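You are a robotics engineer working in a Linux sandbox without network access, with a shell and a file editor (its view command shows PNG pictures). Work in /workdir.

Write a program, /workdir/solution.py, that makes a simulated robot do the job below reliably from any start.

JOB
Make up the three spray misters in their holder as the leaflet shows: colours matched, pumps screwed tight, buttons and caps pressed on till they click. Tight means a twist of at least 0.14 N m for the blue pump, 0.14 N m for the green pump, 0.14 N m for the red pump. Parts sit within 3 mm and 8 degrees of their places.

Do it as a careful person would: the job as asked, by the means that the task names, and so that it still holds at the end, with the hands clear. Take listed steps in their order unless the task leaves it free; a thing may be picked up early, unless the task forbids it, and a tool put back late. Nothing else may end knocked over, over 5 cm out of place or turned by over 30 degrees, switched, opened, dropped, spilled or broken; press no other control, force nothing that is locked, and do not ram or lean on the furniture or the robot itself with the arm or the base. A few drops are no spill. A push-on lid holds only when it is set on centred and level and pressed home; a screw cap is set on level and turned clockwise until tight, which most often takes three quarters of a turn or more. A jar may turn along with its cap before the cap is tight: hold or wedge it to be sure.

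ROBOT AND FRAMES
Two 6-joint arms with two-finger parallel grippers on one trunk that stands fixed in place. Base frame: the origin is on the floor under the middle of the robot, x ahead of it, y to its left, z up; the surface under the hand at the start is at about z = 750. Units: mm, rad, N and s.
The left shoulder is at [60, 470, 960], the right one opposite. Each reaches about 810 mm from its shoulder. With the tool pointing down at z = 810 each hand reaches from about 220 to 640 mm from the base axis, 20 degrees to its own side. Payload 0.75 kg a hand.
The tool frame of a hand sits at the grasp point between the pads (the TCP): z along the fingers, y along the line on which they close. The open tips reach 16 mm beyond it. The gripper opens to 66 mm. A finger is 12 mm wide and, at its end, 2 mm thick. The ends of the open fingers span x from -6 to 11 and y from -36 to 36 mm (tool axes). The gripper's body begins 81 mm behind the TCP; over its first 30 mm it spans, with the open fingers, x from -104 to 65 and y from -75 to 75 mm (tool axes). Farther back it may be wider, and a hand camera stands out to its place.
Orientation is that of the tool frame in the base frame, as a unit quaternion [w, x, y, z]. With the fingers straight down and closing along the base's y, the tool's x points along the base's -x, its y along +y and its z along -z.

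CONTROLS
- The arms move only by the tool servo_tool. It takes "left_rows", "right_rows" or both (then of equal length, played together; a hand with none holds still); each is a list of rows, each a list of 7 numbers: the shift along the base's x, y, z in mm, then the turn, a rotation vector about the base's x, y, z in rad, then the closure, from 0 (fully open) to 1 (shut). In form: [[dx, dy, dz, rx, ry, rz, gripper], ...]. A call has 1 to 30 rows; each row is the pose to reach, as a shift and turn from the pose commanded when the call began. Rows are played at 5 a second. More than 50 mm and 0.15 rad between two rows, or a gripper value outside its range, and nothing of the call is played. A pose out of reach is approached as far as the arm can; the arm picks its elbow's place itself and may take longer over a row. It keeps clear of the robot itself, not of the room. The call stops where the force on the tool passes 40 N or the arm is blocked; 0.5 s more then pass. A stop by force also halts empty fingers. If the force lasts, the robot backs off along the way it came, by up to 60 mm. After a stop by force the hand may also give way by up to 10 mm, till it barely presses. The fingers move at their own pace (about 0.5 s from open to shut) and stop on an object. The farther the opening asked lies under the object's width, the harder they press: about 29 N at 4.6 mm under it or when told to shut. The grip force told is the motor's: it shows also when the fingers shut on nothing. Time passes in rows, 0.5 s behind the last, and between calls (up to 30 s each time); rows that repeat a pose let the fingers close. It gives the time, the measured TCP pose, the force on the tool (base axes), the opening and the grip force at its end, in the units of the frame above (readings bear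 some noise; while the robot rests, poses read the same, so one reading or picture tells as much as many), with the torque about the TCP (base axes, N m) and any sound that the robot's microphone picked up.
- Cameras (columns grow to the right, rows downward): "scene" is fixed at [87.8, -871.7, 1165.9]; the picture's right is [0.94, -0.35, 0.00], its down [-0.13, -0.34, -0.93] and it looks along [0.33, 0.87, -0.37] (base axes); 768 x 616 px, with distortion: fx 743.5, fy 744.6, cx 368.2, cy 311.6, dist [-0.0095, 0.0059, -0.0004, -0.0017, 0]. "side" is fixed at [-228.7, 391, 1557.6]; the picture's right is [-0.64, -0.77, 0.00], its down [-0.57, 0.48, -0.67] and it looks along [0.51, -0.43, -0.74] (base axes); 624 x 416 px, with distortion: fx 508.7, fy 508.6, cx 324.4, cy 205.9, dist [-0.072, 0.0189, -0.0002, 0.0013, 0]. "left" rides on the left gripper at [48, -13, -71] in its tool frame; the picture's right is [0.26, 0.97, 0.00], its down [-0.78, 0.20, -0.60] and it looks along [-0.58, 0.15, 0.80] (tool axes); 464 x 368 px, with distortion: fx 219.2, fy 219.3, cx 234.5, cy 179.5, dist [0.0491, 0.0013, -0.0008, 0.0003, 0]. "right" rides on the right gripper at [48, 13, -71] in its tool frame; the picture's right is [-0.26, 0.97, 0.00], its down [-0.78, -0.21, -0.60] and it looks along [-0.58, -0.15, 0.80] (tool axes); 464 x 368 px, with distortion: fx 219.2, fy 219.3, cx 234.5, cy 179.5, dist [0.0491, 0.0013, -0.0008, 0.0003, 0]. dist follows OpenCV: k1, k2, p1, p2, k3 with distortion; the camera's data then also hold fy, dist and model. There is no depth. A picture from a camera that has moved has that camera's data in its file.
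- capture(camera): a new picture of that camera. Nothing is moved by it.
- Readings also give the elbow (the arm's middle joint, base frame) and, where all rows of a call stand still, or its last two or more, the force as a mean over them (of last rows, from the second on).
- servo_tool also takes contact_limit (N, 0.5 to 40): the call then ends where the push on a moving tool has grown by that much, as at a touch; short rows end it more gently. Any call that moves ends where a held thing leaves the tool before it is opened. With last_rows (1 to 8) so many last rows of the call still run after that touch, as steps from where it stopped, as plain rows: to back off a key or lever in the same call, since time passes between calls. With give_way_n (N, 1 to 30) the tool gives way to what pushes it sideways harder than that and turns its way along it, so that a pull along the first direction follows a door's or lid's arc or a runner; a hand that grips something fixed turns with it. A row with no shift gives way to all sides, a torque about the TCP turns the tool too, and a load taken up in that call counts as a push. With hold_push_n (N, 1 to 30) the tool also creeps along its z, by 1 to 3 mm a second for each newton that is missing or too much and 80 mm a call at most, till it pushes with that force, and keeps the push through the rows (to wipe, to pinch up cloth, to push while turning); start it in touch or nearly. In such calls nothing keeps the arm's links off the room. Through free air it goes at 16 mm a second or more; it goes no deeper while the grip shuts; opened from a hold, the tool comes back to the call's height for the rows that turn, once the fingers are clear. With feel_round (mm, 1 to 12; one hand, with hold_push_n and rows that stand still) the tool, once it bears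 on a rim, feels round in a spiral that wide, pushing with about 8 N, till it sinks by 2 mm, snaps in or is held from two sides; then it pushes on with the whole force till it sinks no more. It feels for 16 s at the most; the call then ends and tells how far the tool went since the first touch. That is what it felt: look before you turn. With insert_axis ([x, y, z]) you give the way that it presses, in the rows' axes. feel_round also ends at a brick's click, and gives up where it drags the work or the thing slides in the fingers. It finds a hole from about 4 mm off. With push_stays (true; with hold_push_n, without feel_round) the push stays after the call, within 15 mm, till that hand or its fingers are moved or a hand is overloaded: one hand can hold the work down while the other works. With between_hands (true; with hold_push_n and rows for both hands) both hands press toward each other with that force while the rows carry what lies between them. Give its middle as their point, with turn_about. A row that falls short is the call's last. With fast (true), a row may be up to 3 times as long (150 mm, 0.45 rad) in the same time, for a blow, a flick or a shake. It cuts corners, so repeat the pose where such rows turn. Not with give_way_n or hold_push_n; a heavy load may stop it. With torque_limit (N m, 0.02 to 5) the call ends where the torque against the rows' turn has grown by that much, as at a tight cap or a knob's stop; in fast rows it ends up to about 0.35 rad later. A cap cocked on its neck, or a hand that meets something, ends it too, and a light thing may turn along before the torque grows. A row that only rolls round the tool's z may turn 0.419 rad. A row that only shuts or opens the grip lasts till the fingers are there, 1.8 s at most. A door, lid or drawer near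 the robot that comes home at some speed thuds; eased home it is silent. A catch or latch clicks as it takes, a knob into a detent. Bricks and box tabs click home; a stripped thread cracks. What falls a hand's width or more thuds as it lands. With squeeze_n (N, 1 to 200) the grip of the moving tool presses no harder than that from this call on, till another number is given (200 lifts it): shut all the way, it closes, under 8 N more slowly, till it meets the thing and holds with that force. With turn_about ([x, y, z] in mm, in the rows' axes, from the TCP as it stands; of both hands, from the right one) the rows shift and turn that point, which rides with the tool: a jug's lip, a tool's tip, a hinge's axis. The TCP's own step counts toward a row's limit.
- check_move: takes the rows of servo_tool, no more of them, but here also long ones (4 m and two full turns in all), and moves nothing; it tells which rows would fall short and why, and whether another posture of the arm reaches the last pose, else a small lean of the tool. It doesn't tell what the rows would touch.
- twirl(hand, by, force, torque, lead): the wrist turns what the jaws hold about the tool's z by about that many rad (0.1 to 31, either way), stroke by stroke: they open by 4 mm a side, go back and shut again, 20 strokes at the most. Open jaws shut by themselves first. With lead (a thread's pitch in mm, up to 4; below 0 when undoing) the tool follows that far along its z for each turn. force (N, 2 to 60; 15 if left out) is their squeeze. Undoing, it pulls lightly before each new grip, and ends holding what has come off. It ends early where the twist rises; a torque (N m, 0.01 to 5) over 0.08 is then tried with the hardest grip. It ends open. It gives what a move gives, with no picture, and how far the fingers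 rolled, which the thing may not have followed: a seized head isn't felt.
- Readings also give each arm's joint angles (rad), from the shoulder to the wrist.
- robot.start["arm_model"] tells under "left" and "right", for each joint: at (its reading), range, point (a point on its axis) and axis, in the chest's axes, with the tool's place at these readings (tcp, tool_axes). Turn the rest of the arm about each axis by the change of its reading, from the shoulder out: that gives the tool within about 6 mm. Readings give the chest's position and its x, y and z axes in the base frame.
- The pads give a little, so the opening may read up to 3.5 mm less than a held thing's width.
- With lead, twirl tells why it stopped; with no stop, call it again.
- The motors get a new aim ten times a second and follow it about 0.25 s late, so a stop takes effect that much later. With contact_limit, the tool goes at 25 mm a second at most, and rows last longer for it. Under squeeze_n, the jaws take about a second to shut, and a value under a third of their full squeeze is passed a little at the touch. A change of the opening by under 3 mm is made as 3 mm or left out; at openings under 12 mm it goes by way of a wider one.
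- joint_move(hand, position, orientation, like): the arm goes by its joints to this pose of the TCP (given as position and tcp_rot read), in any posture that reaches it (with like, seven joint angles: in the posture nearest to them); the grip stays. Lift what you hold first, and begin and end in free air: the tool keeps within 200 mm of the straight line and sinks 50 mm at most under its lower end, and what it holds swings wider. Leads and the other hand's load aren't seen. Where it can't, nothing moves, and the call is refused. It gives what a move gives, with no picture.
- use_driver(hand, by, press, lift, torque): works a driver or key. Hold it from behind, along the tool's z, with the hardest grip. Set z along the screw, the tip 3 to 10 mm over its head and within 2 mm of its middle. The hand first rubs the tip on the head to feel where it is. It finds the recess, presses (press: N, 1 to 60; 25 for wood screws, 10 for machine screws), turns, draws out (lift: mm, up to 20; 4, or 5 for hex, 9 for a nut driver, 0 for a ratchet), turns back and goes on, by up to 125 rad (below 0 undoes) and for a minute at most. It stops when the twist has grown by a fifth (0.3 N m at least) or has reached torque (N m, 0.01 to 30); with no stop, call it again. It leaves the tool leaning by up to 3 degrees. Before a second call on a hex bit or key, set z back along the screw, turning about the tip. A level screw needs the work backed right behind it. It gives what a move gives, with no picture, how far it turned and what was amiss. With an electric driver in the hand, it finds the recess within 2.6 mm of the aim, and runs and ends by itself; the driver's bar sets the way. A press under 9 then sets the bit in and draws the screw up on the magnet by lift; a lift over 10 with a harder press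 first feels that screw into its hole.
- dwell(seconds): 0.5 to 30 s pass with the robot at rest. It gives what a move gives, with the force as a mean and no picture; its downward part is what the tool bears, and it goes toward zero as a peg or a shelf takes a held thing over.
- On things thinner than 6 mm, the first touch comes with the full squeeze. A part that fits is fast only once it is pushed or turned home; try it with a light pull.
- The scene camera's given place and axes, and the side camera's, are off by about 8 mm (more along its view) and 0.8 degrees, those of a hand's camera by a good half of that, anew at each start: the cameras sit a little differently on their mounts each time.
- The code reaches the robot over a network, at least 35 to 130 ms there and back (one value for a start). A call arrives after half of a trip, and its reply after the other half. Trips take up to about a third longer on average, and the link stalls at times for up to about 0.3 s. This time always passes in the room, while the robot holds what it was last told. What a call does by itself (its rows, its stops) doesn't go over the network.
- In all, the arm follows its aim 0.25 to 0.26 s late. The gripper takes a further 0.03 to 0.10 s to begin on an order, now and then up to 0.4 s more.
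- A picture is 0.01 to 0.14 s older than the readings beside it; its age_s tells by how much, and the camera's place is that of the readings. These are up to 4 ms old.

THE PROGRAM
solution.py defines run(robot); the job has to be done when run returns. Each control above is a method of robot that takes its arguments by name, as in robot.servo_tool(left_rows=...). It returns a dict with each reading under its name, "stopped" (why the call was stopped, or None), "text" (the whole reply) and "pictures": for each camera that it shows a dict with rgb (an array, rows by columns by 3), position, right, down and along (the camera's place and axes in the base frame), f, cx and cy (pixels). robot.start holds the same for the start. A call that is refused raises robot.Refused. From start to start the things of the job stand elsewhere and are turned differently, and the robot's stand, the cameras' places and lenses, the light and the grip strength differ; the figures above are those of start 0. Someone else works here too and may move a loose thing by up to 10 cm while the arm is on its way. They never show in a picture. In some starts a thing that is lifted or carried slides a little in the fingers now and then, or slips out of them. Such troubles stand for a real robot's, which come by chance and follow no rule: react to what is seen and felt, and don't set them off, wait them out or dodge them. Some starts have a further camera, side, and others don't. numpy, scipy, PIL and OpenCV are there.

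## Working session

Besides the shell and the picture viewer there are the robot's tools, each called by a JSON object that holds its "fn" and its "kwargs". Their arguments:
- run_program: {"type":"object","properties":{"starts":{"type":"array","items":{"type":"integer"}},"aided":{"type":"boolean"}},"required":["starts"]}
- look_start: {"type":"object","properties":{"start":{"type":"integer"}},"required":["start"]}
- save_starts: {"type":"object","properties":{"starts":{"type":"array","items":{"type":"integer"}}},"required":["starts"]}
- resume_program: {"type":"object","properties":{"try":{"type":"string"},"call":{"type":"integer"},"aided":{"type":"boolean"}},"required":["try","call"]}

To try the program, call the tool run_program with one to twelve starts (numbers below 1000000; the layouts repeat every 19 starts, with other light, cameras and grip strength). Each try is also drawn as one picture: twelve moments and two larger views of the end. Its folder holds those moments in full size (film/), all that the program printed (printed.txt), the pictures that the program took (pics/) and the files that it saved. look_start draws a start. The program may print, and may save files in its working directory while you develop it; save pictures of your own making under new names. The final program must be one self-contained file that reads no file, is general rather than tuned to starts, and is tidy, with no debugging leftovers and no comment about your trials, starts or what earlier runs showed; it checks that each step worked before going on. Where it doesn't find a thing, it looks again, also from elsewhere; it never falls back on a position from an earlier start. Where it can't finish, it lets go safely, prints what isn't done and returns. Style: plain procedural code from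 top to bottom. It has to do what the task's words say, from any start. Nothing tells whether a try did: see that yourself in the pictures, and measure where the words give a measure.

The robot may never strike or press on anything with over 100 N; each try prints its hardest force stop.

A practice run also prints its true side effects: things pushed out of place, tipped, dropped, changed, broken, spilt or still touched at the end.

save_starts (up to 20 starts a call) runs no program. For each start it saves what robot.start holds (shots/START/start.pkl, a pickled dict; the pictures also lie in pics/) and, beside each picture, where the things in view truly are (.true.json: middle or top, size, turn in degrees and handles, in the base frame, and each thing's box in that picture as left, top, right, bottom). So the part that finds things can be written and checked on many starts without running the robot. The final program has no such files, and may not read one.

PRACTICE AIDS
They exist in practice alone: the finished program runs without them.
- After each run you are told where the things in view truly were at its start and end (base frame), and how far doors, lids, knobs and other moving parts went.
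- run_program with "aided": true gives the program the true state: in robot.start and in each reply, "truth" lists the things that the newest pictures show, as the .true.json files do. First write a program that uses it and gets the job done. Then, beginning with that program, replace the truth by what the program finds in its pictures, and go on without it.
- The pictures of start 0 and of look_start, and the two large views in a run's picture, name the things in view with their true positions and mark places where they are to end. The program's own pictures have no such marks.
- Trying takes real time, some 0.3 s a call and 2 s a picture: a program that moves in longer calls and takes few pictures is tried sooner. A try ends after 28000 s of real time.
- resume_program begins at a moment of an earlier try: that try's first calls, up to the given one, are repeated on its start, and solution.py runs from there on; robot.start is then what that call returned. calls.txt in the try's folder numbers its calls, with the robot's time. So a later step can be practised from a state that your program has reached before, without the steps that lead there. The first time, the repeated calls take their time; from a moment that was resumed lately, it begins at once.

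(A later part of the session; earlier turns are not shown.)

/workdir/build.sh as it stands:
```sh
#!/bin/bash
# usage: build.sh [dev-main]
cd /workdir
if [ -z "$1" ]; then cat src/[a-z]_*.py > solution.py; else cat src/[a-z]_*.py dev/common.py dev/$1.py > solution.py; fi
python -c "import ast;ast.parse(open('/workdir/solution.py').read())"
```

{"fn": "run_program", "kwargs": {"starts": [10], "aided": true}}

```text
start 10: the program ran to its end; ended at 23 s after 16 calls; force stops 0; side effects: none; picture: runs/016_start10/film.png
truly, at the start (base frame, mm): bottle holder middle [295.0, -125.0, 767.0], turned -81.0 degrees; blue bottle middle [355.0, 109.0, 814.0], turned -82.0 degrees; blue neck ring middle [255.0, 185.0, 758.0], turned -90.0 degrees; dip tube middle [397.0, -429.0, 818.0], turned -91.0 degrees; green bottle middle [355.0, 261.0, 814.0], turned -96.0 degrees; green neck ring middle [255.0, 115.0, 758.0], turned -90.0 degrees; dip tube middle [396.0, -489.0, 818.0], turned -91.0 degrees; red bottle middle [355.0, 185.0, 814.0], turned -87.0 degrees; red neck ring middle [255.0, 255.0, 758.0], turned -90.0 degrees; dip tube middle [396.0, -549.0, 818.0], turned -91.0 degrees; blue pump middle [342.0, -418.0, 772.0], turned -91.0 degrees; spray button middle [294.0, -418.0, 761.0], turned -91.0 degrees; dust cap middle [250.0, -439.0, 769.0], turned -91.0 degrees; green pump middle [341.0, -558.0, 772.0], turned -91.0 degrees; spray button middle [293.0, -478.0, 761.0], turned -91.0 degrees; dust cap middle [249.0, -499.0, 769.0], turned -91.0 degrees
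truly, at the end (base frame, mm): bottle holder middle [295.0, -125.0, 767.0], turned -81.0 degrees; blue bottle middle [355.0, 109.0, 814.0], turned -82.0 degrees; blue neck ring middle [255.0, 185.0, 758.0], turned -90.0 degrees; dip tube middle [397.0, -429.0, 818.0], turned -91.0 degrees; green bottle middle [355.0, 261.0, 814.0], turned -96.0 degrees; green neck ring middle [255.0, 115.0, 758.0], turned -90.0 degrees; dip tube middle [396.0, -489.0, 818.0], turned -91.0 degrees; red bottle middle [355.0, 185.0, 814.0], turned -87.0 degrees; red neck ring middle [255.0, 255.0, 758.0], turned -90.0 degrees; dip tube middle [396.0, -549.0, 818.0], turned -91.0 degrees; blue pump middle [342.0, -418.0, 772.0], turned -91.0 degrees; spray button middle [294.0, -418.0, 761.0], turned -91.0 degrees; dust cap middle [250.0, -439.0, 769.0], turned -91.0 degrees; green pump middle [341.0, -558.0, 772.0], turned -91.0 degrees; spray button middle [293.0, -478.0, 761.0], turned -91.0 degrees; dust cap middle [249.0, -499.0, 769.0], turned -91.0 degrees
0 lag [ 0.9  0.8 -3.6 -0.1  0.2  0.2] moved [-0.1 -0.4 -4.8 -0.3  0.3 -0. ] t: 7.6
8 lag [ 1.   1.2  9.2  0.2 -0.1  0.2] moved [-1.  -1.   1.6 -0.4  0.4  0. ] t: 8.4
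-8 lag [ 1.9  2.2 -0.4  0.6 -0.5  0.2] moved [ 1.3  1.4 -1.4  0.4 -0.4  0. ] t: 9.2
still [-0.2 -0.1 -0.3 -0.  -0.   0. ]
0 lag [ 0.8  0.8  4.7  0.4 -0.2  0.2] moved [-0.1 -0.1 -0.5 -0.   0.   0.1] t: 13.3
8 lag [ 0.9  0.9 13.2  0.4 -0.3  0.1] moved [-0.8 -0.7  3.9 -0.3  0.3 -0. ] t: 14.1
-8 lag [ 1.7  1.6  1.3  0.7 -0.6  0.1] moved [ 0.5  0.5 -4.6  0.2 -0.2  0. ] t: 14.9
still [-0.  -0.  -0.3 -0.   0.   0. ]
0 lag [ 0.7 -0.3 -0.9  0.  -0.3 -0.1] moved [-0.7 -0.3 -1.7 -0.   0.  -0.1] t: 20.7
8 lag [ 1.4  0.1  8.8  0.1 -0.4  0.1] moved [-3.1 -1.   0.5 -0.3  1.  -0.2] t: 21.5
-8 lag [ 4.5  1.1  0.2  0.3 -1.3  0.3] moved [ 3.   0.9  0.1  0.3 -0.9  0. ] t: 22.3
still [-0.1 -0.  -0.2  0.  -0.1  0. ]
calls 16 real 17
```

```bash
cd /workdir; ./build.sh full
```

```text
(no output)
```

{"fn": "run_program", "kwargs": {"starts": [3,27,32,7,12,15,1,19,14,2], "aided": true}}

```text
start 3: the program ran to its end; ended at 1372 s after 1136 calls; force stops 0; side effects: none; picture: runs/017_start3/film.png
truly, at the start (base frame, mm): bottle holder middle [486.0, -103.0, 767.0], turned 35.0 degrees; blue bottle middle [567.0, 187.0, 814.0], turned -77.0 degrees; blue neck ring middle [461.0, 255.0, 758.0], turned -85.0 degrees; dip tube middle [603.0, -323.0, 818.0], turned -94.0 degrees; green bottle middle [555.0, 338.0, 814.0], turned -91.0 degrees; green neck ring middle [467.0, 185.0, 758.0], turned -85.0 degrees; dip tube middle [599.0, -382.0, 818.0], turned -94.0 degrees; red bottle middle [561.0, 263.0, 814.0], turned -82.0 degrees; red neck ring middle [455.0, 324.0, 758.0], turned -85.0 degrees; dip tube middle [595.0, -442.0, 818.0], turned -94.0 degrees; blue pump middle [549.0, -309.0, 772.0], turned -94.0 degrees; spray button middle [501.0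, -305.0, 761.0], turned -94.0 degrees; dust cap middle [456.0, -324.0, 769.0], turned -94.0 degrees; green pump middle [539.0, -448.0, 772.0], turned -94.0 degrees; spray button middle [497.0, -365.0, 761.0], turned -94.0 degrees; dust cap middle [451.0, -384.0, 769.0], turned -94.0 degrees
truly, at the end (base frame, mm): bottle holder middle [360.0, -127.0, 767.0], turned 86.0 degrees; blue bottle middle [348.0, -226.0, 822.0], turned -92.0 degrees; blue neck ring middle [348.0, -226.0, 860.0], turned -127.0 degrees; dip tube middle [603.0, -323.0, 818.0], turned -94.0 degrees; green bottle middle [355.0, -126.0, 822.0], turned -93.0 degrees; green neck ring middle [356.0, -127.0, 860.0], turned -125.0 degrees; dip tube middle [363.0, -27.0, 827.0], turned -55.0 degrees; red bottle middle [363.0, -27.0, 822.0], turned -94.0 degrees; red neck ring middle [363.0, -27.0, 860.0], turned -131.0 degrees; dip tube middle [355.0, -127.0, 827.0], turned -57.0 degrees; blue pump middle [549.0, -309.0, 772.0], turned -94.0 degrees; spray button middle [501.0, -305.0, 761.0], turned -94.0 degrees; dust cap middle [456.0, -324.0, 769.0], turned -94.0 degrees; green pump middle [539.0, -448.0, 772.0], turned -94.0 degrees; spray button middle [497.0, -365.0, 761.0], turned -94.0 degrees; dust cap middle [451.0, -384.0, 769.0], turned -94.0 degrees
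blue ring: it does not go onto its seat
blue ring: its seat is out of reach with this grip
blue tube: it is not to be found
blue tube: it is not to be found
blue tube: it is not to be found
blue tube: it is not to be found
blue tube: it is not to be found
blue tube: it is not to be found
blue tube: it is not to be found
gave up at the blue tube
Not done: blue tube, red pump, green pump, blue pump, red button, green button, blue button, red cap, green cap, blue cap
calls 1136 real 1732

start 27: the program ran to its end; ended at 959 s after 869 calls; force stops 1, the hardest at 40 N; side effects: none; picture: runs/017_start27/film.png
truly, at the start (base frame, mm): bottle holder middle [489.0, 45.0, 767.0], turned -8.0 degrees; blue bottle middle [549.0, 298.0, 814.0], turned -80.0 degrees; blue neck ring middle [446.0, 370.0, 758.0], turned -88.0 degrees; dip tube middle [585.0, -195.0, 818.0], turned -86.0 degrees; green bottle middle [543.0, 450.0, 814.0], turned -94.0 degrees; green neck ring middle [449.0, 300.0, 758.0], turned -88.0 degrees; dip tube middle [589.0, -255.0, 818.0], turned -86.0 degrees; red bottle middle [546.0, 374.0, 814.0], turned -85.0 degrees; red neck ring middle [443.0, 440.0, 758.0], turned -88.0 degrees; dip tube middle [594.0, -315.0, 818.0], turned -86.0 degrees; blue pump middle [529.0, -189.0, 772.0], turned -86.0 degrees; spray button middle [481.0, -193.0, 761.0], turned -86.0 degrees; dust cap middle [439.0, -218.0, 769.0], turned -86.0 degrees; green pump middle [540.0, -329.0, 772.0], turned -86.0 degrees; spray button middle [486.0, -253.0, 761.0], turned -86.0 degrees; dust cap middle [443.0, -278.0, 769.0], turned -86.0 degrees
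truly, at the end (base frame, mm): bottle holder middle [388.0, 23.0, 767.0], turned -76.0 degrees; blue bottle middle [368.0, 122.0, 822.0], turned -76.0 degrees; blue neck ring middle [368.0, 121.0, 860.0], turned -114.0 degrees; dip tube middle [368.0, 121.0, 827.0], turned -54.0 degrees; green bottle middle [392.0, 24.0, 822.0], turned -76.0 degrees; green neck ring middle [393.0, 24.0, 860.0], turned -115.0 degrees; dip tube middle [407.0, -19.0, 790.0], turned 125.0 degrees; red bottle middle [416.0, -74.0, 822.0], turned -76.0 degrees; red neck ring middle [415.0, -74.0, 860.0], turned -151.0 degrees; dip tube middle [439.0, -388.0, 763.0], turned -64.0 degrees; blue pump middle [532.0, -196.0, 772.0], turned -86.0 degrees; spray button middle [485.0, -200.0, 761.0], turned -85.0 degrees; dust cap middle [442.0, -226.0, 769.0], turned -85.0 degrees; green pump middle [543.0, -336.0, 772.0], turned -86.0 degrees; spray button middle [490.0, -260.0, 761.0], turned -85.0 degrees; dust cap middle [448.0, -286.0, 769.0], turned -85.0 degrees
green tube: its seat is out of reach with this grip
green tube: it is not to be seen on its seat
green tube: it is not to be found
green tube: it is not where it was
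green tube: it is not to be found
green tube: stopped in row 1 (right hand): the arm was blocked; the commanded pose is now the measured one
green tube: stopped in row 2 (right hand): the force on the tool passed its limit at 40 N (the readings are from after the stop); the commanded pose is now the measured one
gave up at the green tube
Not done: red tube, green tube, red pump, green pump, blue pump, red button, green button, blue button, red cap, green cap, blue cap
calls 869 real 1345

start 32: the program ran to its end; ended at 4972 s after 4248 calls; force stops 1, the hardest at 54 N; side effects: none; picture: runs/017_start32/film.png
truly, at the start (base frame, mm): bottle holder middle [474.0, 96.0, 767.0], turned -105.0 degrees; blue bottle middle [533.0, 335.0, 814.0], turned -82.0 degrees; blue neck ring middle [434.0, 412.0, 758.0], turned -90.0 degrees; dip tube middle [525.0, -174.0, 818.0], turned -88.0 degrees; green bottle middle [534.0, 487.0, 814.0], turned -96.0 degrees; green neck ring middle [433.0, 342.0, 758.0], turned -90.0 degrees; dip tube middle [527.0, -234.0, 818.0], turned -88.0 degrees; red bottle middle [534.0, 411.0, 814.0], turned -87.0 degrees; red neck ring middle [434.0, 482.0, 758.0], turned -90.0 degrees; dip tube middle [529.0, -294.0, 818.0], turned -88.0 degrees; blue pump middle [469.0, -166.0, 772.0], turned -88.0 degrees; spray button middle [421.0, -168.0, 761.0], turned -88.0 degrees; dust cap middle [378.0, -191.0, 769.0], turned -88.0 degrees; green pump middle [474.0, -306.0, 772.0], turned -88.0 degrees; spray button middle [423.0, -228.0, 761.0], turned -88.0 degrees; dust cap middle [380.0, -251.0, 769.0], turned -88.0 degrees
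truly, at the end (base frame, mm): bottle holder middle [322.0, 66.0, 767.0], turned -84.0 degrees; blue bottle middle [316.0, 170.0, 824.0], turned -84.0 degrees; blue neck ring middle [316.0, 174.0, 862.0], turned 104.0 degrees; dip tube middle [323.0, 96.0, 821.0], turned -13.0 degrees; green bottle middle [324.0, 91.0, 818.0], turned -84.0 degrees; green neck ring middle [321.0, 121.0, 842.0], turned -154.0 degrees; dip tube middle [316.0, 171.0, 829.0], turned -53.0 degrees; red bottle middle [338.0, -34.0, 822.0], turned -83.0 degrees; red neck ring middle [338.0, -33.0, 860.0], turned -144.0 degrees; dip tube middle [338.0, -33.0, 827.0], turned -57.0 degrees; blue pump middle [315.0, 176.0, 888.0], turned -25.0 degrees; spray button middle [416.0, -168.0, 761.0], turned -88.0 degrees; dust cap middle [372.0, -192.0, 769.0], turned -88.0 degrees; green pump middle [318.0, 140.0, 860.0], turned -26.0 degrees; spray button middle [408.0, -230.0, 761.0], turned -57.0 degrees; dust cap middle [375.0, -252.0, 769.0], turned -88.0 degrees
blue button: it has been moved
blue button: it does not go onto its seat
blue button: stopped in row 20 (right hand): the force on the tool passed its limit at 54 N (the readings are from after the stop); the commanded pose is now the measured one
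blue button: the holder has been moved
blue button: it does not go onto its seat
blue button: it does not go onto its seat
blue button: it does not go onto its seat
gave up at the blue button
Not done: red button, green button, blue button, red cap, green cap, blue cap
calls 4248 real 6222

start 7: the program ran to its end; ended at 1096 s after 947 calls; force stops 0; side effects: none; picture: runs/017_start7/film.png
truly, at the start (base frame, mm): bottle holder middle [454.0, -107.0, 767.0], turned -84.0 degrees; blue bottle middle [524.0, 126.0, 814.0], turned -84.0 degrees; blue neck ring middle [427.0, 206.0, 758.0], turned -92.0 degrees; dip tube middle [532.0, -390.0, 818.0], turned -93.0 degrees; green bottle middle [530.0, 278.0, 814.0], turned -98.0 degrees; green neck ring middle [424.0, 136.0, 758.0], turned -92.0 degrees; dip tube middle [529.0, -450.0, 818.0], turned -93.0 degrees; red bottle middle [527.0, 202.0, 814.0], turned -89.0 degrees; red neck ring middle [430.0, 276.0, 758.0], turned -92.0 degrees; dip tube middle [525.0, -510.0, 818.0], turned -93.0 degrees; blue pump middle [478.0, -377.0, 772.0], turned -93.0 degrees; spray button middle [430.0, -374.0, 761.0], turned -93.0 degrees; dust cap middle [385.0, -394.0, 769.0], turned -93.0 degrees; green pump middle [470.0, -517.0, 772.0], turned -93.0 degrees; spray button middle [427.0, -434.0, 761.0], turned -93.0 degrees; dust cap middle [381.0, -453.0, 769.0], turned -93.0 degrees
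truly, at the end (base frame, mm): bottle holder middle [407.0, -124.0, 767.0], turned -79.0 degrees; blue bottle middle [394.0, -25.0, 822.0], turned -79.0 degrees; blue neck ring middle [393.0, -25.0, 860.0], turned -117.0 degrees; dip tube middle [532.0, -390.0, 818.0], turned -93.0 degrees; green bottle middle [411.0, -123.0, 822.0], turned -78.0 degrees; green neck ring middle [411.0, -124.0, 860.0], turned -110.0 degrees; dip tube middle [529.0, -450.0, 818.0], turned -93.0 degrees; red bottle middle [431.0, -221.0, 822.0], turned -78.0 degrees; red neck ring middle [430.0, -222.0, 860.0], turned -142.0 degrees; dip tube middle [394.0, -25.0, 827.0], turned -110.0 degrees; blue pump middle [478.0, -377.0, 772.0], turned -93.0 degrees; spray button middle [430.0, -374.0, 761.0], turned -93.0 degrees; dust cap middle [385.0, -394.0, 769.0], turned -93.0 degrees; green pump middle [470.0, -517.0, 772.0], turned -93.0 degrees; spray button middle [427.0, -434.0, 761.0], turned -93.0 degrees; dust cap middle [381.0, -453.0, 769.0], turned -93.0 degrees
green tube: it is not to be found
green tube: it is not to be found
green tube: it is not to be found
green tube: it is not where it was
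green tube: it is not where it was
green tube: it is not where it was
green tube: it is not where it was
gave up at the green tube
Not done: red tube, green tube, red pump, green pump, blue pump, red button, green button, blue button, red cap, green cap, blue cap
calls 947 real 1451

start 12: the program ran to its end; ended at 278 s after 233 calls; force stops 5, the hardest at 44 N; side effects: none; picture: runs/017_start12/film.png
truly, at the start (base frame, mm): bottle holder middle [457.0, -7.0, 767.0], turned 72.0 degrees; blue bottle middle [522.0, 227.0, 814.0], turned -80.0 degrees; blue neck ring middle [419.0, 299.0, 758.0], turned -88.0 degrees; dip tube middle [543.0, -276.0, 818.0], turned -97.0 degrees; green bottle middle [516.0, 379.0, 814.0], turned -94.0 degrees; green neck ring middle [422.0, 229.0, 758.0], turned -88.0 degrees; dip tube middle [536.0, -336.0, 818.0], turned -97.0 degrees; red bottle middle [519.0, 303.0, 814.0], turned -85.0 degrees; red neck ring middle [416.0, 369.0, 758.0], turned -88.0 degrees; dip tube middle [529.0, -396.0, 818.0], turned -97.0 degrees; blue pump middle [490.0, -260.0, 772.0], turned -97.0 degrees; spray button middle [442.0, -255.0, 761.0], turned -97.0 degrees; dust cap middle [396.0, -271.0, 769.0], turned -97.0 degrees; green pump middle [473.0, -399.0, 772.0], turned -97.0 degrees; spray button middle [435.0, -314.0, 761.0], turned -97.0 degrees; dust cap middle [389.0, -331.0, 769.0], turned -97.0 degrees
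truly, at the end (base frame, mm): bottle holder middle [446.0, -1.0, 767.0], turned 72.0 degrees; blue bottle middle [444.0, 195.0, 782.0], turned -88.0 degrees; blue neck ring middle [419.0, 299.0, 758.0], turned -88.0 degrees; dip tube middle [543.0, -276.0, 818.0], turned -97.0 degrees; green bottle middle [516.0, 379.0, 814.0], turned -94.0 degrees; green neck ring middle [422.0, 233.0, 758.0], turned -85.0 degrees; dip tube middle [536.0, -336.0, 818.0], turned -97.0 degrees; red bottle middle [519.0, 303.0, 814.0], turned -85.0 degrees; red neck ring middle [416.0, 369.0, 758.0], turned -88.0 degrees; dip tube middle [529.0, -396.0, 818.0], turned -97.0 degrees; blue pump middle [490.0, -260.0, 772.0], turned -97.0 degrees; spray button middle [442.0, -255.0, 761.0], turned -97.0 degrees; dust cap middle [396.0, -271.0, 769.0], turned -97.0 degrees; green pump middle [473.0, -399.0, 772.0], turned -97.0 degrees; spray button middle [435.0, -314.0, 761.0], turned -97.0 degrees; dust cap middle [389.0, -331.0, 769.0], turned -97.0 degrees
holder: something is in the way of the hand
holder: something is in the way of the hand
blue bottle: stopped in row 25 (left hand): the force on the tool passed its limit at 40 N (the readings are from after the stop) (hand on the other arm); the commanded pose is now the measured one
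blue bottle: stopped in row 4 (left hand): the force on the tool passed its limit at 40 N (the readings are from after the stop); the commanded pose is now the measured one
blue bottle: stopped in row 4 (left hand): the force on the tool passed its limit at 44 N (the readings are from after the stop); the commanded pose is now the measured one
blue bottle: stopped in row 4 (left hand): the force on the tool passed its limit at 40 N (the readings are from after the stop); the commanded pose is now the measured one
blue bottle: something is in the way of the hand
blue bottle: stopped in row 10 (left hand): the force on the tool passed its limit at 40 N (the readings are from after the stop) (hand on the other arm); the commanded pose is now the measured one
blue bottle: something is in the way of the hand
gave up at the blue bottle
Not done: red bottle, green bottle, blue bottle, red ring, green ring, blue ring, red tube, green tube, blue tube, red pump, green pump, blue pump, red button, green button, blue button, red cap, green cap, blue cap
calls 233 real 356

start 15: the program ran to its end; ended at 2423 s after 2153 calls; force stops 0; side effects: none; picture: runs/017_start15/film.png
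truly, at the start (base frame, mm): bottle holder middle [407.0, 94.0, 767.0], turned 131.0 degrees; blue bottle middle [464.0, 316.0, 814.0], turned -80.0 degrees; blue neck ring middle [361.0, 388.0, 758.0], turned -88.0 degrees; dip tube middle [486.0, -175.0, 818.0], turned -89.0 degrees; green bottle middle [458.0, 468.0, 814.0], turned -94.0 degrees; green neck ring middle [364.0, 318.0, 758.0], turned -88.0 degrees; dip tube middle [488.0, -235.0, 818.0], turned -89.0 degrees; red bottle middle [461.0, 392.0, 814.0], turned -85.0 degrees; red neck ring middle [358.0, 458.0, 758.0], turned -88.0 degrees; dip tube middle [489.0, -295.0, 818.0], turned -89.0 degrees; blue pump middle [431.0, -166.0, 772.0], turned -89.0 degrees; spray button middle [383.0, -167.0, 761.0], turned -89.0 degrees; dust cap middle [340.0, -189.0, 769.0], turned -89.0 degrees; green pump middle [434.0, -306.0, 772.0], turned -89.0 degrees; spray button middle [384.0, -227.0, 761.0], turned -89.0 degrees; dust cap middle [341.0, -249.0, 769.0], turned -89.0 degrees
truly, at the end (base frame, mm): bottle holder middle [340.0, 59.0, 767.0], turned 126.0 degrees; blue bottle middle [394.0, -24.0, 822.0], turned -54.0 degrees; blue neck ring middle [395.0, -25.0, 860.0], turned -134.0 degrees; dip tube middle [277.0, 137.0, 827.0], turned -73.0 degrees; green bottle middle [335.0, 55.0, 822.0], turned 126.0 degrees; green neck ring middle [335.0, 54.0, 860.0], turned -126.0 degrees; dip tube middle [335.0, 54.0, 827.0], turned -67.0 degrees; red bottle middle [277.0, 137.0, 822.0], turned -54.0 degrees; red neck ring middle [277.0, 138.0, 860.0], turned -141.0 degrees; dip tube middle [394.0, -25.0, 827.0], turned -54.0 degrees; blue pump middle [394.0, -24.0, 886.0], turned -35.0 degrees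; spray button middle [277.0, 137.0, 905.0], turned -58.0 degrees; dust cap middle [277.0, 137.0, 902.0], turned -77.0 degrees; green pump middle [335.0, 55.0, 886.0], turned -46.0 degrees; spray button middle [335.0, 55.0, 905.0], turned -79.0 degrees; dust cap middle [335.0, 55.0, 902.0], turned -74.0 degrees
holder: it has been moved
green ring: it does not go onto its seat
green ring: it does not go onto its seat
green ring: it does not go onto its seat
red button: it does not go onto its seat
The three misters are made up.
calls 2153 real 3176

start 1: the program ran to its end; ended at 1799 s after 1377 calls; force stops 0; side effects: none; picture: runs/017_start1/film.png
truly, at the start (base frame, mm): bottle holder middle [434.0, 24.0, 767.0], turned 102.0 degrees; blue bottle middle [463.0, 282.0, 814.0], turned -77.0 degrees; blue neck ring middle [357.0, 349.0, 758.0], turned -85.0 degrees; dip tube middle [490.0, -261.0, 818.0], turned -92.0 degrees; green bottle middle [449.0, 434.0, 814.0], turned -91.0 degrees; green neck ring middle [363.0, 279.0, 758.0], turned -85.0 degrees; dip tube middle [488.0, -320.0, 818.0], turned -92.0 degrees; red bottle middle [456.0, 358.0, 814.0], turned -82.0 degrees; red neck ring middle [350.0, 418.0, 758.0], turned -85.0 degrees; dip tube middle [486.0, -380.0, 818.0], turned -92.0 degrees; blue pump middle [435.0, -249.0, 772.0], turned -92.0 degrees; spray button middle [387.0, -247.0, 761.0], turned -92.0 degrees; dust cap middle [343.0, -267.0, 769.0], turned -92.0 degrees; green pump middle [430.0, -388.0, 772.0], turned -92.0 degrees; spray button middle [385.0, -307.0, 761.0], turned -92.0 degrees; dust cap middle [340.0, -327.0, 769.0], turned -92.0 degrees
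truly, at the end (base frame, mm): bottle holder middle [376.0, -9.0, 767.0], turned 113.0 degrees; blue bottle middle [411.0, -102.0, 822.0], turned -67.0 degrees; blue neck ring middle [411.0, -101.0, 860.0], turned -133.0 degrees; dip tube middle [333.0, 81.0, 827.0], turned -40.0 degrees; green bottle middle [276.0, -128.0, 769.0], turned 53.0 degrees; green neck ring middle [307.0, -151.0, 767.0], turned 54.0 degrees; dip tube middle [280.0, -132.0, 768.0], turned 54.0 degrees; red bottle middle [333.0, 82.0, 822.0], turned -67.0 degrees; red neck ring middle [334.0, 81.0, 860.0], turned -121.0 degrees; dip tube middle [410.0, -102.0, 827.0], turned -61.0 degrees; blue pump middle [411.0, -102.0, 886.0], turned -48.0 degrees; spray button middle [387.0, -247.0, 761.0], turned -92.0 degrees; dust cap middle [342.0, -268.0, 769.0], turned -92.0 degrees; green pump middle [327.0, -167.0, 768.0], turned 53.0 degrees; spray button middle [333.0, 82.0, 905.0], turned -76.0 degrees; dust cap middle [340.0, -328.0, 769.0], turned -92.0 degrees
green button: it does not go onto its seat
green button: it does not go onto its seat
green button: it does not go onto its seat
green button: it does not go onto its seat
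green button: it does not go onto its seat
green button: it does not go onto its seat
green button: it does not go onto its seat
gave up at the green button
right hand: it has left the fingers
Not done: green button, blue button, red cap, green cap, blue cap
calls 1377 real 2366

start 19: the program ran to its end; ended at 1711 s after 1334 calls; force stops 0; side effects: none; picture: runs/017_start19/film.png
truly, at the start (base frame, mm): bottle holder middle [334.0, -25.0, 767.0], turned -71.0 degrees; blue bottle middle [417.0, 227.0, 814.0], turned -85.0 degrees; blue neck ring middle [322.0, 308.0, 758.0], turned -93.0 degrees; dip tube middle [437.0, -297.0, 818.0], turned -89.0 degrees; green bottle middle [426.0, 378.0, 814.0], turned -99.0 degrees; green neck ring middle [318.0, 238.0, 758.0], turned -93.0 degrees; dip tube middle [439.0, -357.0, 818.0], turned -89.0 degrees; red bottle middle [421.0, 302.0, 814.0], turned -90.0 degrees; red neck ring middle [326.0, 378.0, 758.0], turned -93.0 degrees; dip tube middle [440.0, -417.0, 818.0], turned -89.0 degrees; blue pump middle [382.0, -288.0, 772.0], turned -89.0 degrees; spray button middle [334.0, -290.0, 761.0], turned -89.0 degrees; dust cap middle [291.0, -313.0, 769.0], turned -89.0 degrees; green pump middle [386.0, -428.0, 772.0], turned -89.0 degrees; spray button middle [336.0, -350.0, 761.0], turned -89.0 degrees; dust cap middle [292.0, -373.0, 769.0], turned -89.0 degrees
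truly, at the end (base frame, mm): bottle holder middle [334.0, -25.0, 767.0], turned -71.0 degrees; blue bottle middle [306.0, 72.0, 822.0], turned -71.0 degrees; blue neck ring middle [306.0, 71.0, 860.0], turned -145.0 degrees; dip tube middle [306.0, 71.0, 827.0], turned -35.0 degrees; green bottle middle [339.0, -22.0, 822.0], turned -71.0 degrees; green neck ring middle [339.0, -23.0, 860.0], turned -118.0 degrees; dip tube middle [339.0, -22.0, 827.0], turned -49.0 degrees; red bottle middle [372.0, -117.0, 822.0], turned -71.0 degrees; red neck ring middle [372.0, -117.0, 860.0], turned -152.0 degrees; dip tube middle [372.0, -117.0, 827.0], turned -51.0 degrees; blue pump middle [306.0, 72.0, 886.0], turned -42.0 degrees; spray button middle [372.0, -117.0, 905.0], turned -81.0 degrees; dust cap middle [306.0, 72.0, 902.0], turned -76.0 degrees; green pump middle [339.0, -22.0, 886.0], turned -33.0 degrees; spray button middle [339.0, -22.0, 905.0], turned -38.0 degrees; dust cap middle [339.0, -22.0, 902.0], turned -39.0 degrees
green pump: it does not go onto its seat
The three misters are made up.
calls 1334 real 2272

start 14: the program ran to its end; ended at 1586 s after 1282 calls; force stops 0; side effects: none; picture: runs/017_start14/film.png
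truly, at the start (base frame, mm): bottle holder middle [409.0, -101.0, 767.0], turned -101.0 degrees; blue bottle middle [446.0, 120.0, 814.0], turned -82.0 degrees; blue neck ring middle [347.0, 196.0, 758.0], turned -90.0 degrees; dip tube middle [472.0, -391.0, 818.0], turned -84.0 degrees; green bottle middle [447.0, 272.0, 814.0], turned -96.0 degrees; green neck ring middle [346.0, 126.0, 758.0], turned -90.0 degrees; dip tube middle [478.0, -450.0, 818.0], turned -84.0 degrees; red bottle middle [447.0, 196.0, 814.0], turned -87.0 degrees; red neck ring middle [347.0, 266.0, 758.0], turned -90.0 degrees; dip tube middle [485.0, -510.0, 818.0], turned -84.0 degrees; blue pump middle [416.0, -387.0, 772.0], turned -84.0 degrees; spray button middle [368.0, -392.0, 761.0], turned -84.0 degrees; dust cap middle [327.0, -419.0, 769.0], turned -84.0 degrees; green pump middle [431.0, -526.0, 772.0], turned -84.0 degrees; spray button middle [375.0, -452.0, 761.0], turned -84.0 degrees; dust cap middle [334.0, -478.0, 769.0], turned -84.0 degrees
truly, at the end (base frame, mm): bottle holder middle [381.0, -117.0, 767.0], turned -93.0 degrees; blue bottle middle [385.0, -24.0, 830.0], turned -93.0 degrees; blue neck ring middle [378.0, -29.0, 868.0], turned -122.0 degrees; dip tube middle [383.0, -25.0, 835.0], turned -49.0 degrees; green bottle middle [387.0, -118.0, 822.0], turned -92.0 degrees; green neck ring middle [388.0, -117.0, 860.0], turned -105.0 degrees; dip tube middle [386.0, -118.0, 827.0], turned -40.0 degrees; red bottle middle [381.0, -217.0, 822.0], turned -93.0 degrees; red neck ring middle [381.0, -218.0, 860.0], turned -125.0 degrees; dip tube middle [380.0, -217.0, 827.0], turned -29.0 degrees; blue pump middle [375.0, -32.0, 895.0], turned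 151.0 degrees; spray button middle [367.0, -391.0, 761.0], turned -84.0 degrees; dust cap middle [325.0, -418.0, 769.0], turned -84.0 degrees; green pump middle [430.0, -525.0, 772.0], turned -83.0 degrees; spray button middle [373.0, -451.0, 761.0], turned -83.0 degrees; dust cap middle [332.0, -478.0, 769.0], turned -83.0 degrees
green ring: it does not go onto its seat
green ring: its seat is out of reach with this grip
blue pump: it has been moved
blue pump: it is not to be seen on its seat
blue pump: it is not to be found
blue pump: it is not to be found
blue pump: it is not to be found
blue pump: it is not to be found
blue pump: it is not to be found
gave up at the blue pump
Not done: red pump, green pump, blue pump, red button, green button, blue button, red cap, green cap, blue cap
calls 1282 real 1974

start 2: the program ran to its end; ended at 1217 s after 1226 calls; force stops 0; side effects: none; picture: runs/017_start2/film.png
truly, at the start (base frame, mm): bottle holder middle [419.0, -28.0, 767.0], turned 124.0 degrees; blue bottle middle [473.0, 212.0, 814.0], turned -84.0 degrees; blue neck ring middle [375.0, 292.0, 758.0], turned -92.0 degrees; dip tube middle [495.0, -301.0, 818.0], turned -93.0 degrees; green bottle middle [478.0, 364.0, 814.0], turned -98.0 degrees; green neck ring middle [373.0, 222.0, 758.0], turned -92.0 degrees; dip tube middle [492.0, -361.0, 818.0], turned -93.0 degrees; red bottle middle [475.0, 288.0, 814.0], turned -89.0 degrees; red neck ring middle [378.0, 362.0, 758.0], turned -92.0 degrees; dip tube middle [489.0, -421.0, 818.0], turned -93.0 degrees; blue pump middle [440.0, -288.0, 772.0], turned -93.0 degrees; spray button middle [392.0, -286.0, 761.0], turned -93.0 degrees; dust cap middle [347.0, -306.0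, 769.0], turned -93.0 degrees; green pump middle [434.0, -428.0, 772.0], turned -93.0 degrees; spray button middle [390.0, -346.0, 761.0], turned -93.0 degrees; dust cap middle [345.0, -366.0, 769.0], turned -93.0 degrees
truly, at the end (base frame, mm): bottle holder middle [419.0, -28.0, 767.0], turned 124.0 degrees; blue bottle middle [471.0, -114.0, 822.0], turned -55.0 degrees; blue neck ring middle [472.0, -114.0, 860.0], turned -147.0 degrees; dip tube middle [495.0, -301.0, 818.0], turned -93.0 degrees; green bottle middle [414.0, -31.0, 822.0], turned -56.0 degrees; green neck ring middle [374.0, 221.0, 758.0], turned -80.0 degrees; dip tube middle [492.0, -361.0, 818.0], turned -93.0 degrees; red bottle middle [358.0, 51.0, 822.0], turned -56.0 degrees; red neck ring middle [378.0, 361.0, 758.0], turned -92.0 degrees; dip tube middle [489.0, -421.0, 818.0], turned -93.0 degrees; blue pump middle [440.0, -288.0, 772.0], turned -93.0 degrees; spray button middle [392.0, -286.0, 761.0], turned -93.0 degrees; dust cap middle [347.0, -306.0, 769.0], turned -93.0 degrees; green pump middle [434.0, -428.0, 772.0], turned -93.0 degrees; spray button middle [390.0, -346.0, 761.0], turned -93.0 degrees; dust cap middle [345.0, -366.0, 769.0], turned -93.0 degrees
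green ring: it does not go onto its seat
green ring: it does not go onto its seat
green ring: it does not go onto its seat
green ring: it does not go onto its seat
green ring: it does not go onto its seat
green ring: it does not go onto its seat
green ring: it does not go onto its seat
gave up at the green ring
Not done: red ring, green ring, red tube, green tube, blue tube, red pump, green pump, blue pump, red button, green button, blue button, red cap, green cap, blue cap
calls 1226 real 1794
```

```bash
cd /workdir; ls; ls runs; ls runs/017* | head -30; wc -l src/*.py dev/*.py
```

```text
an1.py
an2.py
ba.py
ba0.pkl
ba1.pkl
ba2.py
ba3.py
build.sh
dev
e0.py
ffit.pkl
ffit.py
ke.py
ke2.py
kin.py
mont.py
ov.py
pics
plot.py
runs
shots
solution.py
src
src_v1
start0
top.py
tr.py
v
vis.py
vis0.py
002_start0
003_start0
004_start0
004_start12
004_start5
005_start0
005_start19
006_start9
007_start9
008_start9
009_start9
010_start3
011_start9
012_start9
013_start9
014_start10
014_start13
015_start10
015_start13
015_start8
016_start10
017_start1
017_start12
017_start14
017_start15
017_start19
017_start2
017_start27
017_start3
017_start32
017_start7
runs/017_start1:
calls.txt
ck_bottle0.pkl
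ck_bottle1.pkl
ck_bottle2.pkl
ck_button0.pkl
ck_button1.pkl
ck_pump0.pkl
ck_pump1.pkl
ck_pump2.pkl
ck_ring0.pkl
ck_ring1.pkl
ck_ring2.pkl
ck_survey.pkl
ck_tube0.pkl
ck_tube1.pkl
ck_tube2.pkl
film
film.png
log.txt
o0024.jpg
o0025.jpg
o0029.jpg
o0032.jpg
o0040.jpg
o0043.jpg
o0045.jpg
o0046.jpg
o0050.jpg
o0054.jpg
  103 src/a_geo.py
  131 src/b_est.py
  217 src/c_vis.py
  214 src/d_look.py
  182 src/e_move.py
  152 src/f_survey.py
  305 src/g_ops.py
  153 src/h_holder.py
  162 src/i_job.py
   87 dev/common.py
   11 dev/draw.py
    4 dev/ed.py
    0 dev/full.py
   58 dev/m1.py
   72 dev/m2.py
   11 dev/m3.py
    6 dev/off.py
   22 dev/replay.py
   50 dev/t_bias.py
   23 dev/t_drag.py
   12 dev/t_lay.py
   11 dev/t_map.py
   28 dev/t_off.py
 2014 total
```

```bash
cd /workdir; cat src/a_geo.py src/b_est.py
```

```text
"""Makes up three spray misters in their holder, guided by the two hand cameras.

Units are mm, rad and N; a pose is a 4 x 4 matrix. Every part is drawn about its upright z axis from its foot.
"""
import re
from types import SimpleNamespace as Record

import cv2
import numpy as np
from scipy.sparse import coo_matrix, csgraph
from scipy.spatial.transform import Rotation

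RED, GREEN, BLUE, GREY, EITHER = range(5)
COLOURS = {RED: 'red', GREEN: 'green', BLUE: 'blue'}
UP = np.array([0., 0., 1.])
TABLE, TRAY = 750., 753.8

HOLDER_SIZE, POCKET_SIZE, LABEL_SIZE = (310., 100., 34.), (51.2, 41.2), (72.2, 20.2)
POCKET_X, POCKET_Y, LABEL_Y = {BLUE: -100., GREEN: 0., RED: 100.}, 5., -34.
BOTTLE_HALF, BOTTLE_CORNER, SLEEVE = (24.2, 19.2), 6.8, (7.8, 78.3)

# The round bodies of each part as (radius, foot, top), and its bore.
DRUMS = dict(bottle=[(12., 94., 120.)], ring=[(17.75, 0., 7.3)], tube=[(2.2, 0., 96.), (7.4, 96., 112.5), (11.5, 112.5, 114.5)],
             pump=[(15., 0., 18.2), (10.1, 18.2, 26.8), (2., 26.8, 36.7)], button=[(6.8, 0., 14.5)], cap=[(11., 0., 29.)])
BORE = dict(bottle=9.15, ring=12.6, tube=6.25)

# The inner face of a finger in the tool frame: its two tip corners, the ways of its edges from there, the pad's middle.
TIP_A, TIP_B = np.array([7.98, .75, 16.8]), np.array([-1.92, .4, 15.8])
EDGE_A, EDGE_B = np.array([.197, .45, -1.]), np.array([-.35, .094, -1.])
PAD = np.array([3., 0., 10.])
OPEN = 66.


class Setback(Exception):
    """A step has not worked."""


# ---------------------------------------------------------------- poses

def rot(w):
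    return cv2.Rodrigues(np.asarray(w, float))[0]


def rotvec(R):
    return Rotation.from_matrix(R).as_rotvec()


def pose(p=(0, 0, 0), R=np.eye(3)):
    T = np.eye(4)
    T[:3, :3], T[:3, 3] = R, p
    return T


def inv(T):
    return pose(-T[:3, :3].T @ T[:3, 3], T[:3, :3].T)


def apply(T, points):
    return np.asarray(points, float) @ T[:3, :3].T + T[:3, 3]


def nudged(T, step):
    return pose(T[:3, 3] + step[:3], rot(step[3:]) @ T[:3, :3])


def between(A, B):
    """The step that takes pose A to pose B."""
    return np.r_[B[:3, 3] - A[:3, 3], rotvec(B[:3, :3] @ A[:3, :3].T)]


def raised(T, height):
    return pose(T[:3, 3] + height * UP, T[:3, :3])


def unit(v):
    return v / np.maximum(np.linalg.norm(v, axis=-1, keepdims=True), 1e-12)


def heading(v):
    return np.arctan2(v[1], v[0])


def wrapped(angle, period=2 * np.pi):
    return (angle + period / 2) % period - period / 2


def carried(lever):
    """Turns a small step of a frame into the step of a frame fixed to it at this lever."""
    A = np.eye(6)
    A[:3, 3:] = np.cross(np.eye(3), lever).T
    return A


def both(R):
    return np.kron(np.eye(2), R)


def hand_pose(pad, azimuth, tilt=0.):
    """The tool with its pads at this point, closing level, its fingers leaning by tilt toward the azimuth."""
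    R = rot(azimuth * UP) @ rot([0, np.pi - tilt, 0])
    return pose(np.asarray(pad, float) - R @ PAD, R)


# ---------------------------------------------------------------- what is known of arms and things
# One Kalman filter holds the errors of both arms' readings and the poses of all things.

JOINTS = [0, 1, 3, 4, 5, 6]
# Joint offsets, joint sag, shift and lean of the shoulder, offset of the tool, and a rest that changes with posture.
ARM_ERRORS = np.r_[[.04] * 6, [.03] * 4, [8.] * 3, [.01] * 2, [1.5] * 3, [.005] * 3, [.6] * 3, [.002] * 3]
POSTURE = slice(21, 27)


def add_states(world, spread):
    n = len(world.cov)
    world.cov = np.pad(world.cov, (0, len(spread)))
    world.cov[n:, n:] = np.diag(np.square(spread))
    return slice(n, n + len(spread))


def new_hand(world, name):
    start = world.robot.start
    model, lens = start['arm_model'][name], start['pictures'][name]
    chest = np.array(start['chest position'])
    tool = pose(model['tcp'] + chest, Rotation.from_matrix(np.transpose(model['tool_axes'])).as_matrix())
    axes = Rotation.from_matrix(np.transpose([lens['right'], lens['down'], lens['along']])).as_matrix()
    hand = Record(kind='hand', parent=None, name=name, tool=tool, at=np.array(model['at'])[JOINTS], range=np.array(model['range'])[JOINTS],
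                  axes=unit(np.array(model['axis'])[JOINTS]), points=np.array(model['point'])[JOINTS] + chest,
                  error=np.zeros(len(ARM_ERRORS)), states=add_states(world, ARM_ERRORS), lens=lens,
                  mount=inv(tool) @ pose(lens['position'], axes), closure=0., gap=OPEN, held=None,
                  sent=tool, sag=np.zeros(6), way=0., parked=False)
    hand.q, hand.shoulder = hand.at, hand.points[1]
    return hand


def chain(hand, q):
    """The tool's pose as the robot reads it at these joint angles, and its Jacobian."""
    T, axes, points = np.eye(4), [], []
    for axis, point, angle in zip(hand.axes, hand.points, q - hand.at):
        axes.append(T[:3, :3] @ axis)
        points.append(apply(T, point))
        R = rot(axis * angle)
        T = T @ pose(point - R @ point, R)
    T = T @ hand.tool
    return T, np.vstack([np.cross(axes, T[:3, 3] - points).T, np.transpose(axes)])


def true_chain(hand, q):
    """The tool's true pose at these readings, and how it changes with the arm's errors."""
    e = hand.error
    load = chain(hand, q)[1][2, 1:5] / 500
    T, J = chain(hand, q + e[:6] + np.r_[0, e[6:10] * load, 0])
    lean = rot([e[13], e[14], 0])
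    tool = e[15:21] + e[POSTURE]
    T = pose(hand.shoulder + e[10:13] - lean @ hand.shoulder, lean) @ T @ pose(tool[:3], rot(tool[3:]))
    return T, np.hstack([J, J[:, 1:5] * load, carried(T[:3, 3] - hand.shoulder)[:, :5], both(T[:3, :3]), both(T[:3, :3])])


def take_readings(world, hand, reply):
    angles = np.array(reply[hand.name + '_joint angles'])[JOINTS]
    w, x, y, z = reply[hand.name + '_tcp_rot']
    T, J = chain(hand, angles)
    miss = between(T, pose(reply[hand.name + '_position'], Rotation.from_quat([x, y, z, w]).as_matrix()))
    weight = 1 / np.r_[[.08] * 3, [8e-4] * 3] ** 2
    q = angles + np.linalg.solve(J.T * weight @ J + np.eye(6) / 5e-4 ** 2, J.T * weight @ miss)
    kept = np.exp(-np.linalg.norm(q - hand.q) / 1.5)
    rest = np.arange(len(world.cov))[hand.states][POSTURE]
    hand.error[POSTURE] *= kept
    world.cov[rest] *= kept
    world.cov[:, rest] *= kept
    world.cov[rest, rest] += (1 - kept ** 2) * ARM_ERRORS[POSTURE] ** 2
    hand.q, hand.gap, hand.force = q, reply[hand.name + '_finger_gap'], np.array(reply[hand.name + '_ft_force'])


def new_thing(world, kind, colour, T, spread, parent=None):
    """A thing lies at T in its parent's frame: the room, the holder, a bottle or a hand."""
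    thing = Record(kind=kind, colour=colour, T=T, parent=parent, support=None, hits=0, misses=0, home=None, clicked=False)
    spare = world.spare.pop() if world.spare else None
    thing.states = spare or add_states(world, spread)
    reset(world, thing, T, spread, parent)
    world.things.append(thing)
    return thing


def forget(world, thing):
    world.things[:] = [t for t in world.things if t is not thing]
    world.spare.append(thing.states)


def reset(world, thing, T, spread, parent):
    thing.T, thing.parent = T, parent
    world.cov[thing.states] = world.cov[:, thing.states] = 0
    loosen(world, thing, spread)


def loosen(world, thing, spread):
    world.cov[thing.states, thing.states] += np.diag(np.square(spread))


def locate(world, thing):
    """A thing's pose in the room, and how it changes with the filter's states."""
    F = np.zeros((6, len(world.cov)))
    if thing is None:
        return np.eye(4), F
    if thing.kind == 'hand':
        T, F[:, thing.states] = true_chain(thing, thing.q)
        return T, F
    base, F = locate(world, thing.parent)
    T = base @ thing.T
    F = carried(T[:3, 3] - base[:3, 3]) @ F
    F[:, thing.states] += both(base[:3, :3])
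    return T, F


def place_of(thing):
    if thing is None:
        return np.eye(4)
    return true_chain(thing, thing.q)[0] if thing.kind == 'hand' else place_of(thing.parent) @ thing.T


def correct(world, change):
    for hand in world.hands:
        hand.error += change[hand.states]
    for thing in world.things:
        thing.T = nudged(thing.T, change[thing.states])


def stand_upright(world, thing, height):
    """Tells the filter that a thing stands upright at this height in its parent."""
    states = np.arange(thing.states.start + 2, thing.states.start + 5)
    gain = world.cov[:, states] @ np.linalg.inv(world.cov[np.ix_(states, states)] + np.diag(np.square([.3, .003, .003])))
    world.cov = world.cov - gain @ world.cov[states]
    correct(world, gain @ [height - thing.T[2, 3], *np.cross(thing.T[:3, 2], UP)[:2]])
```

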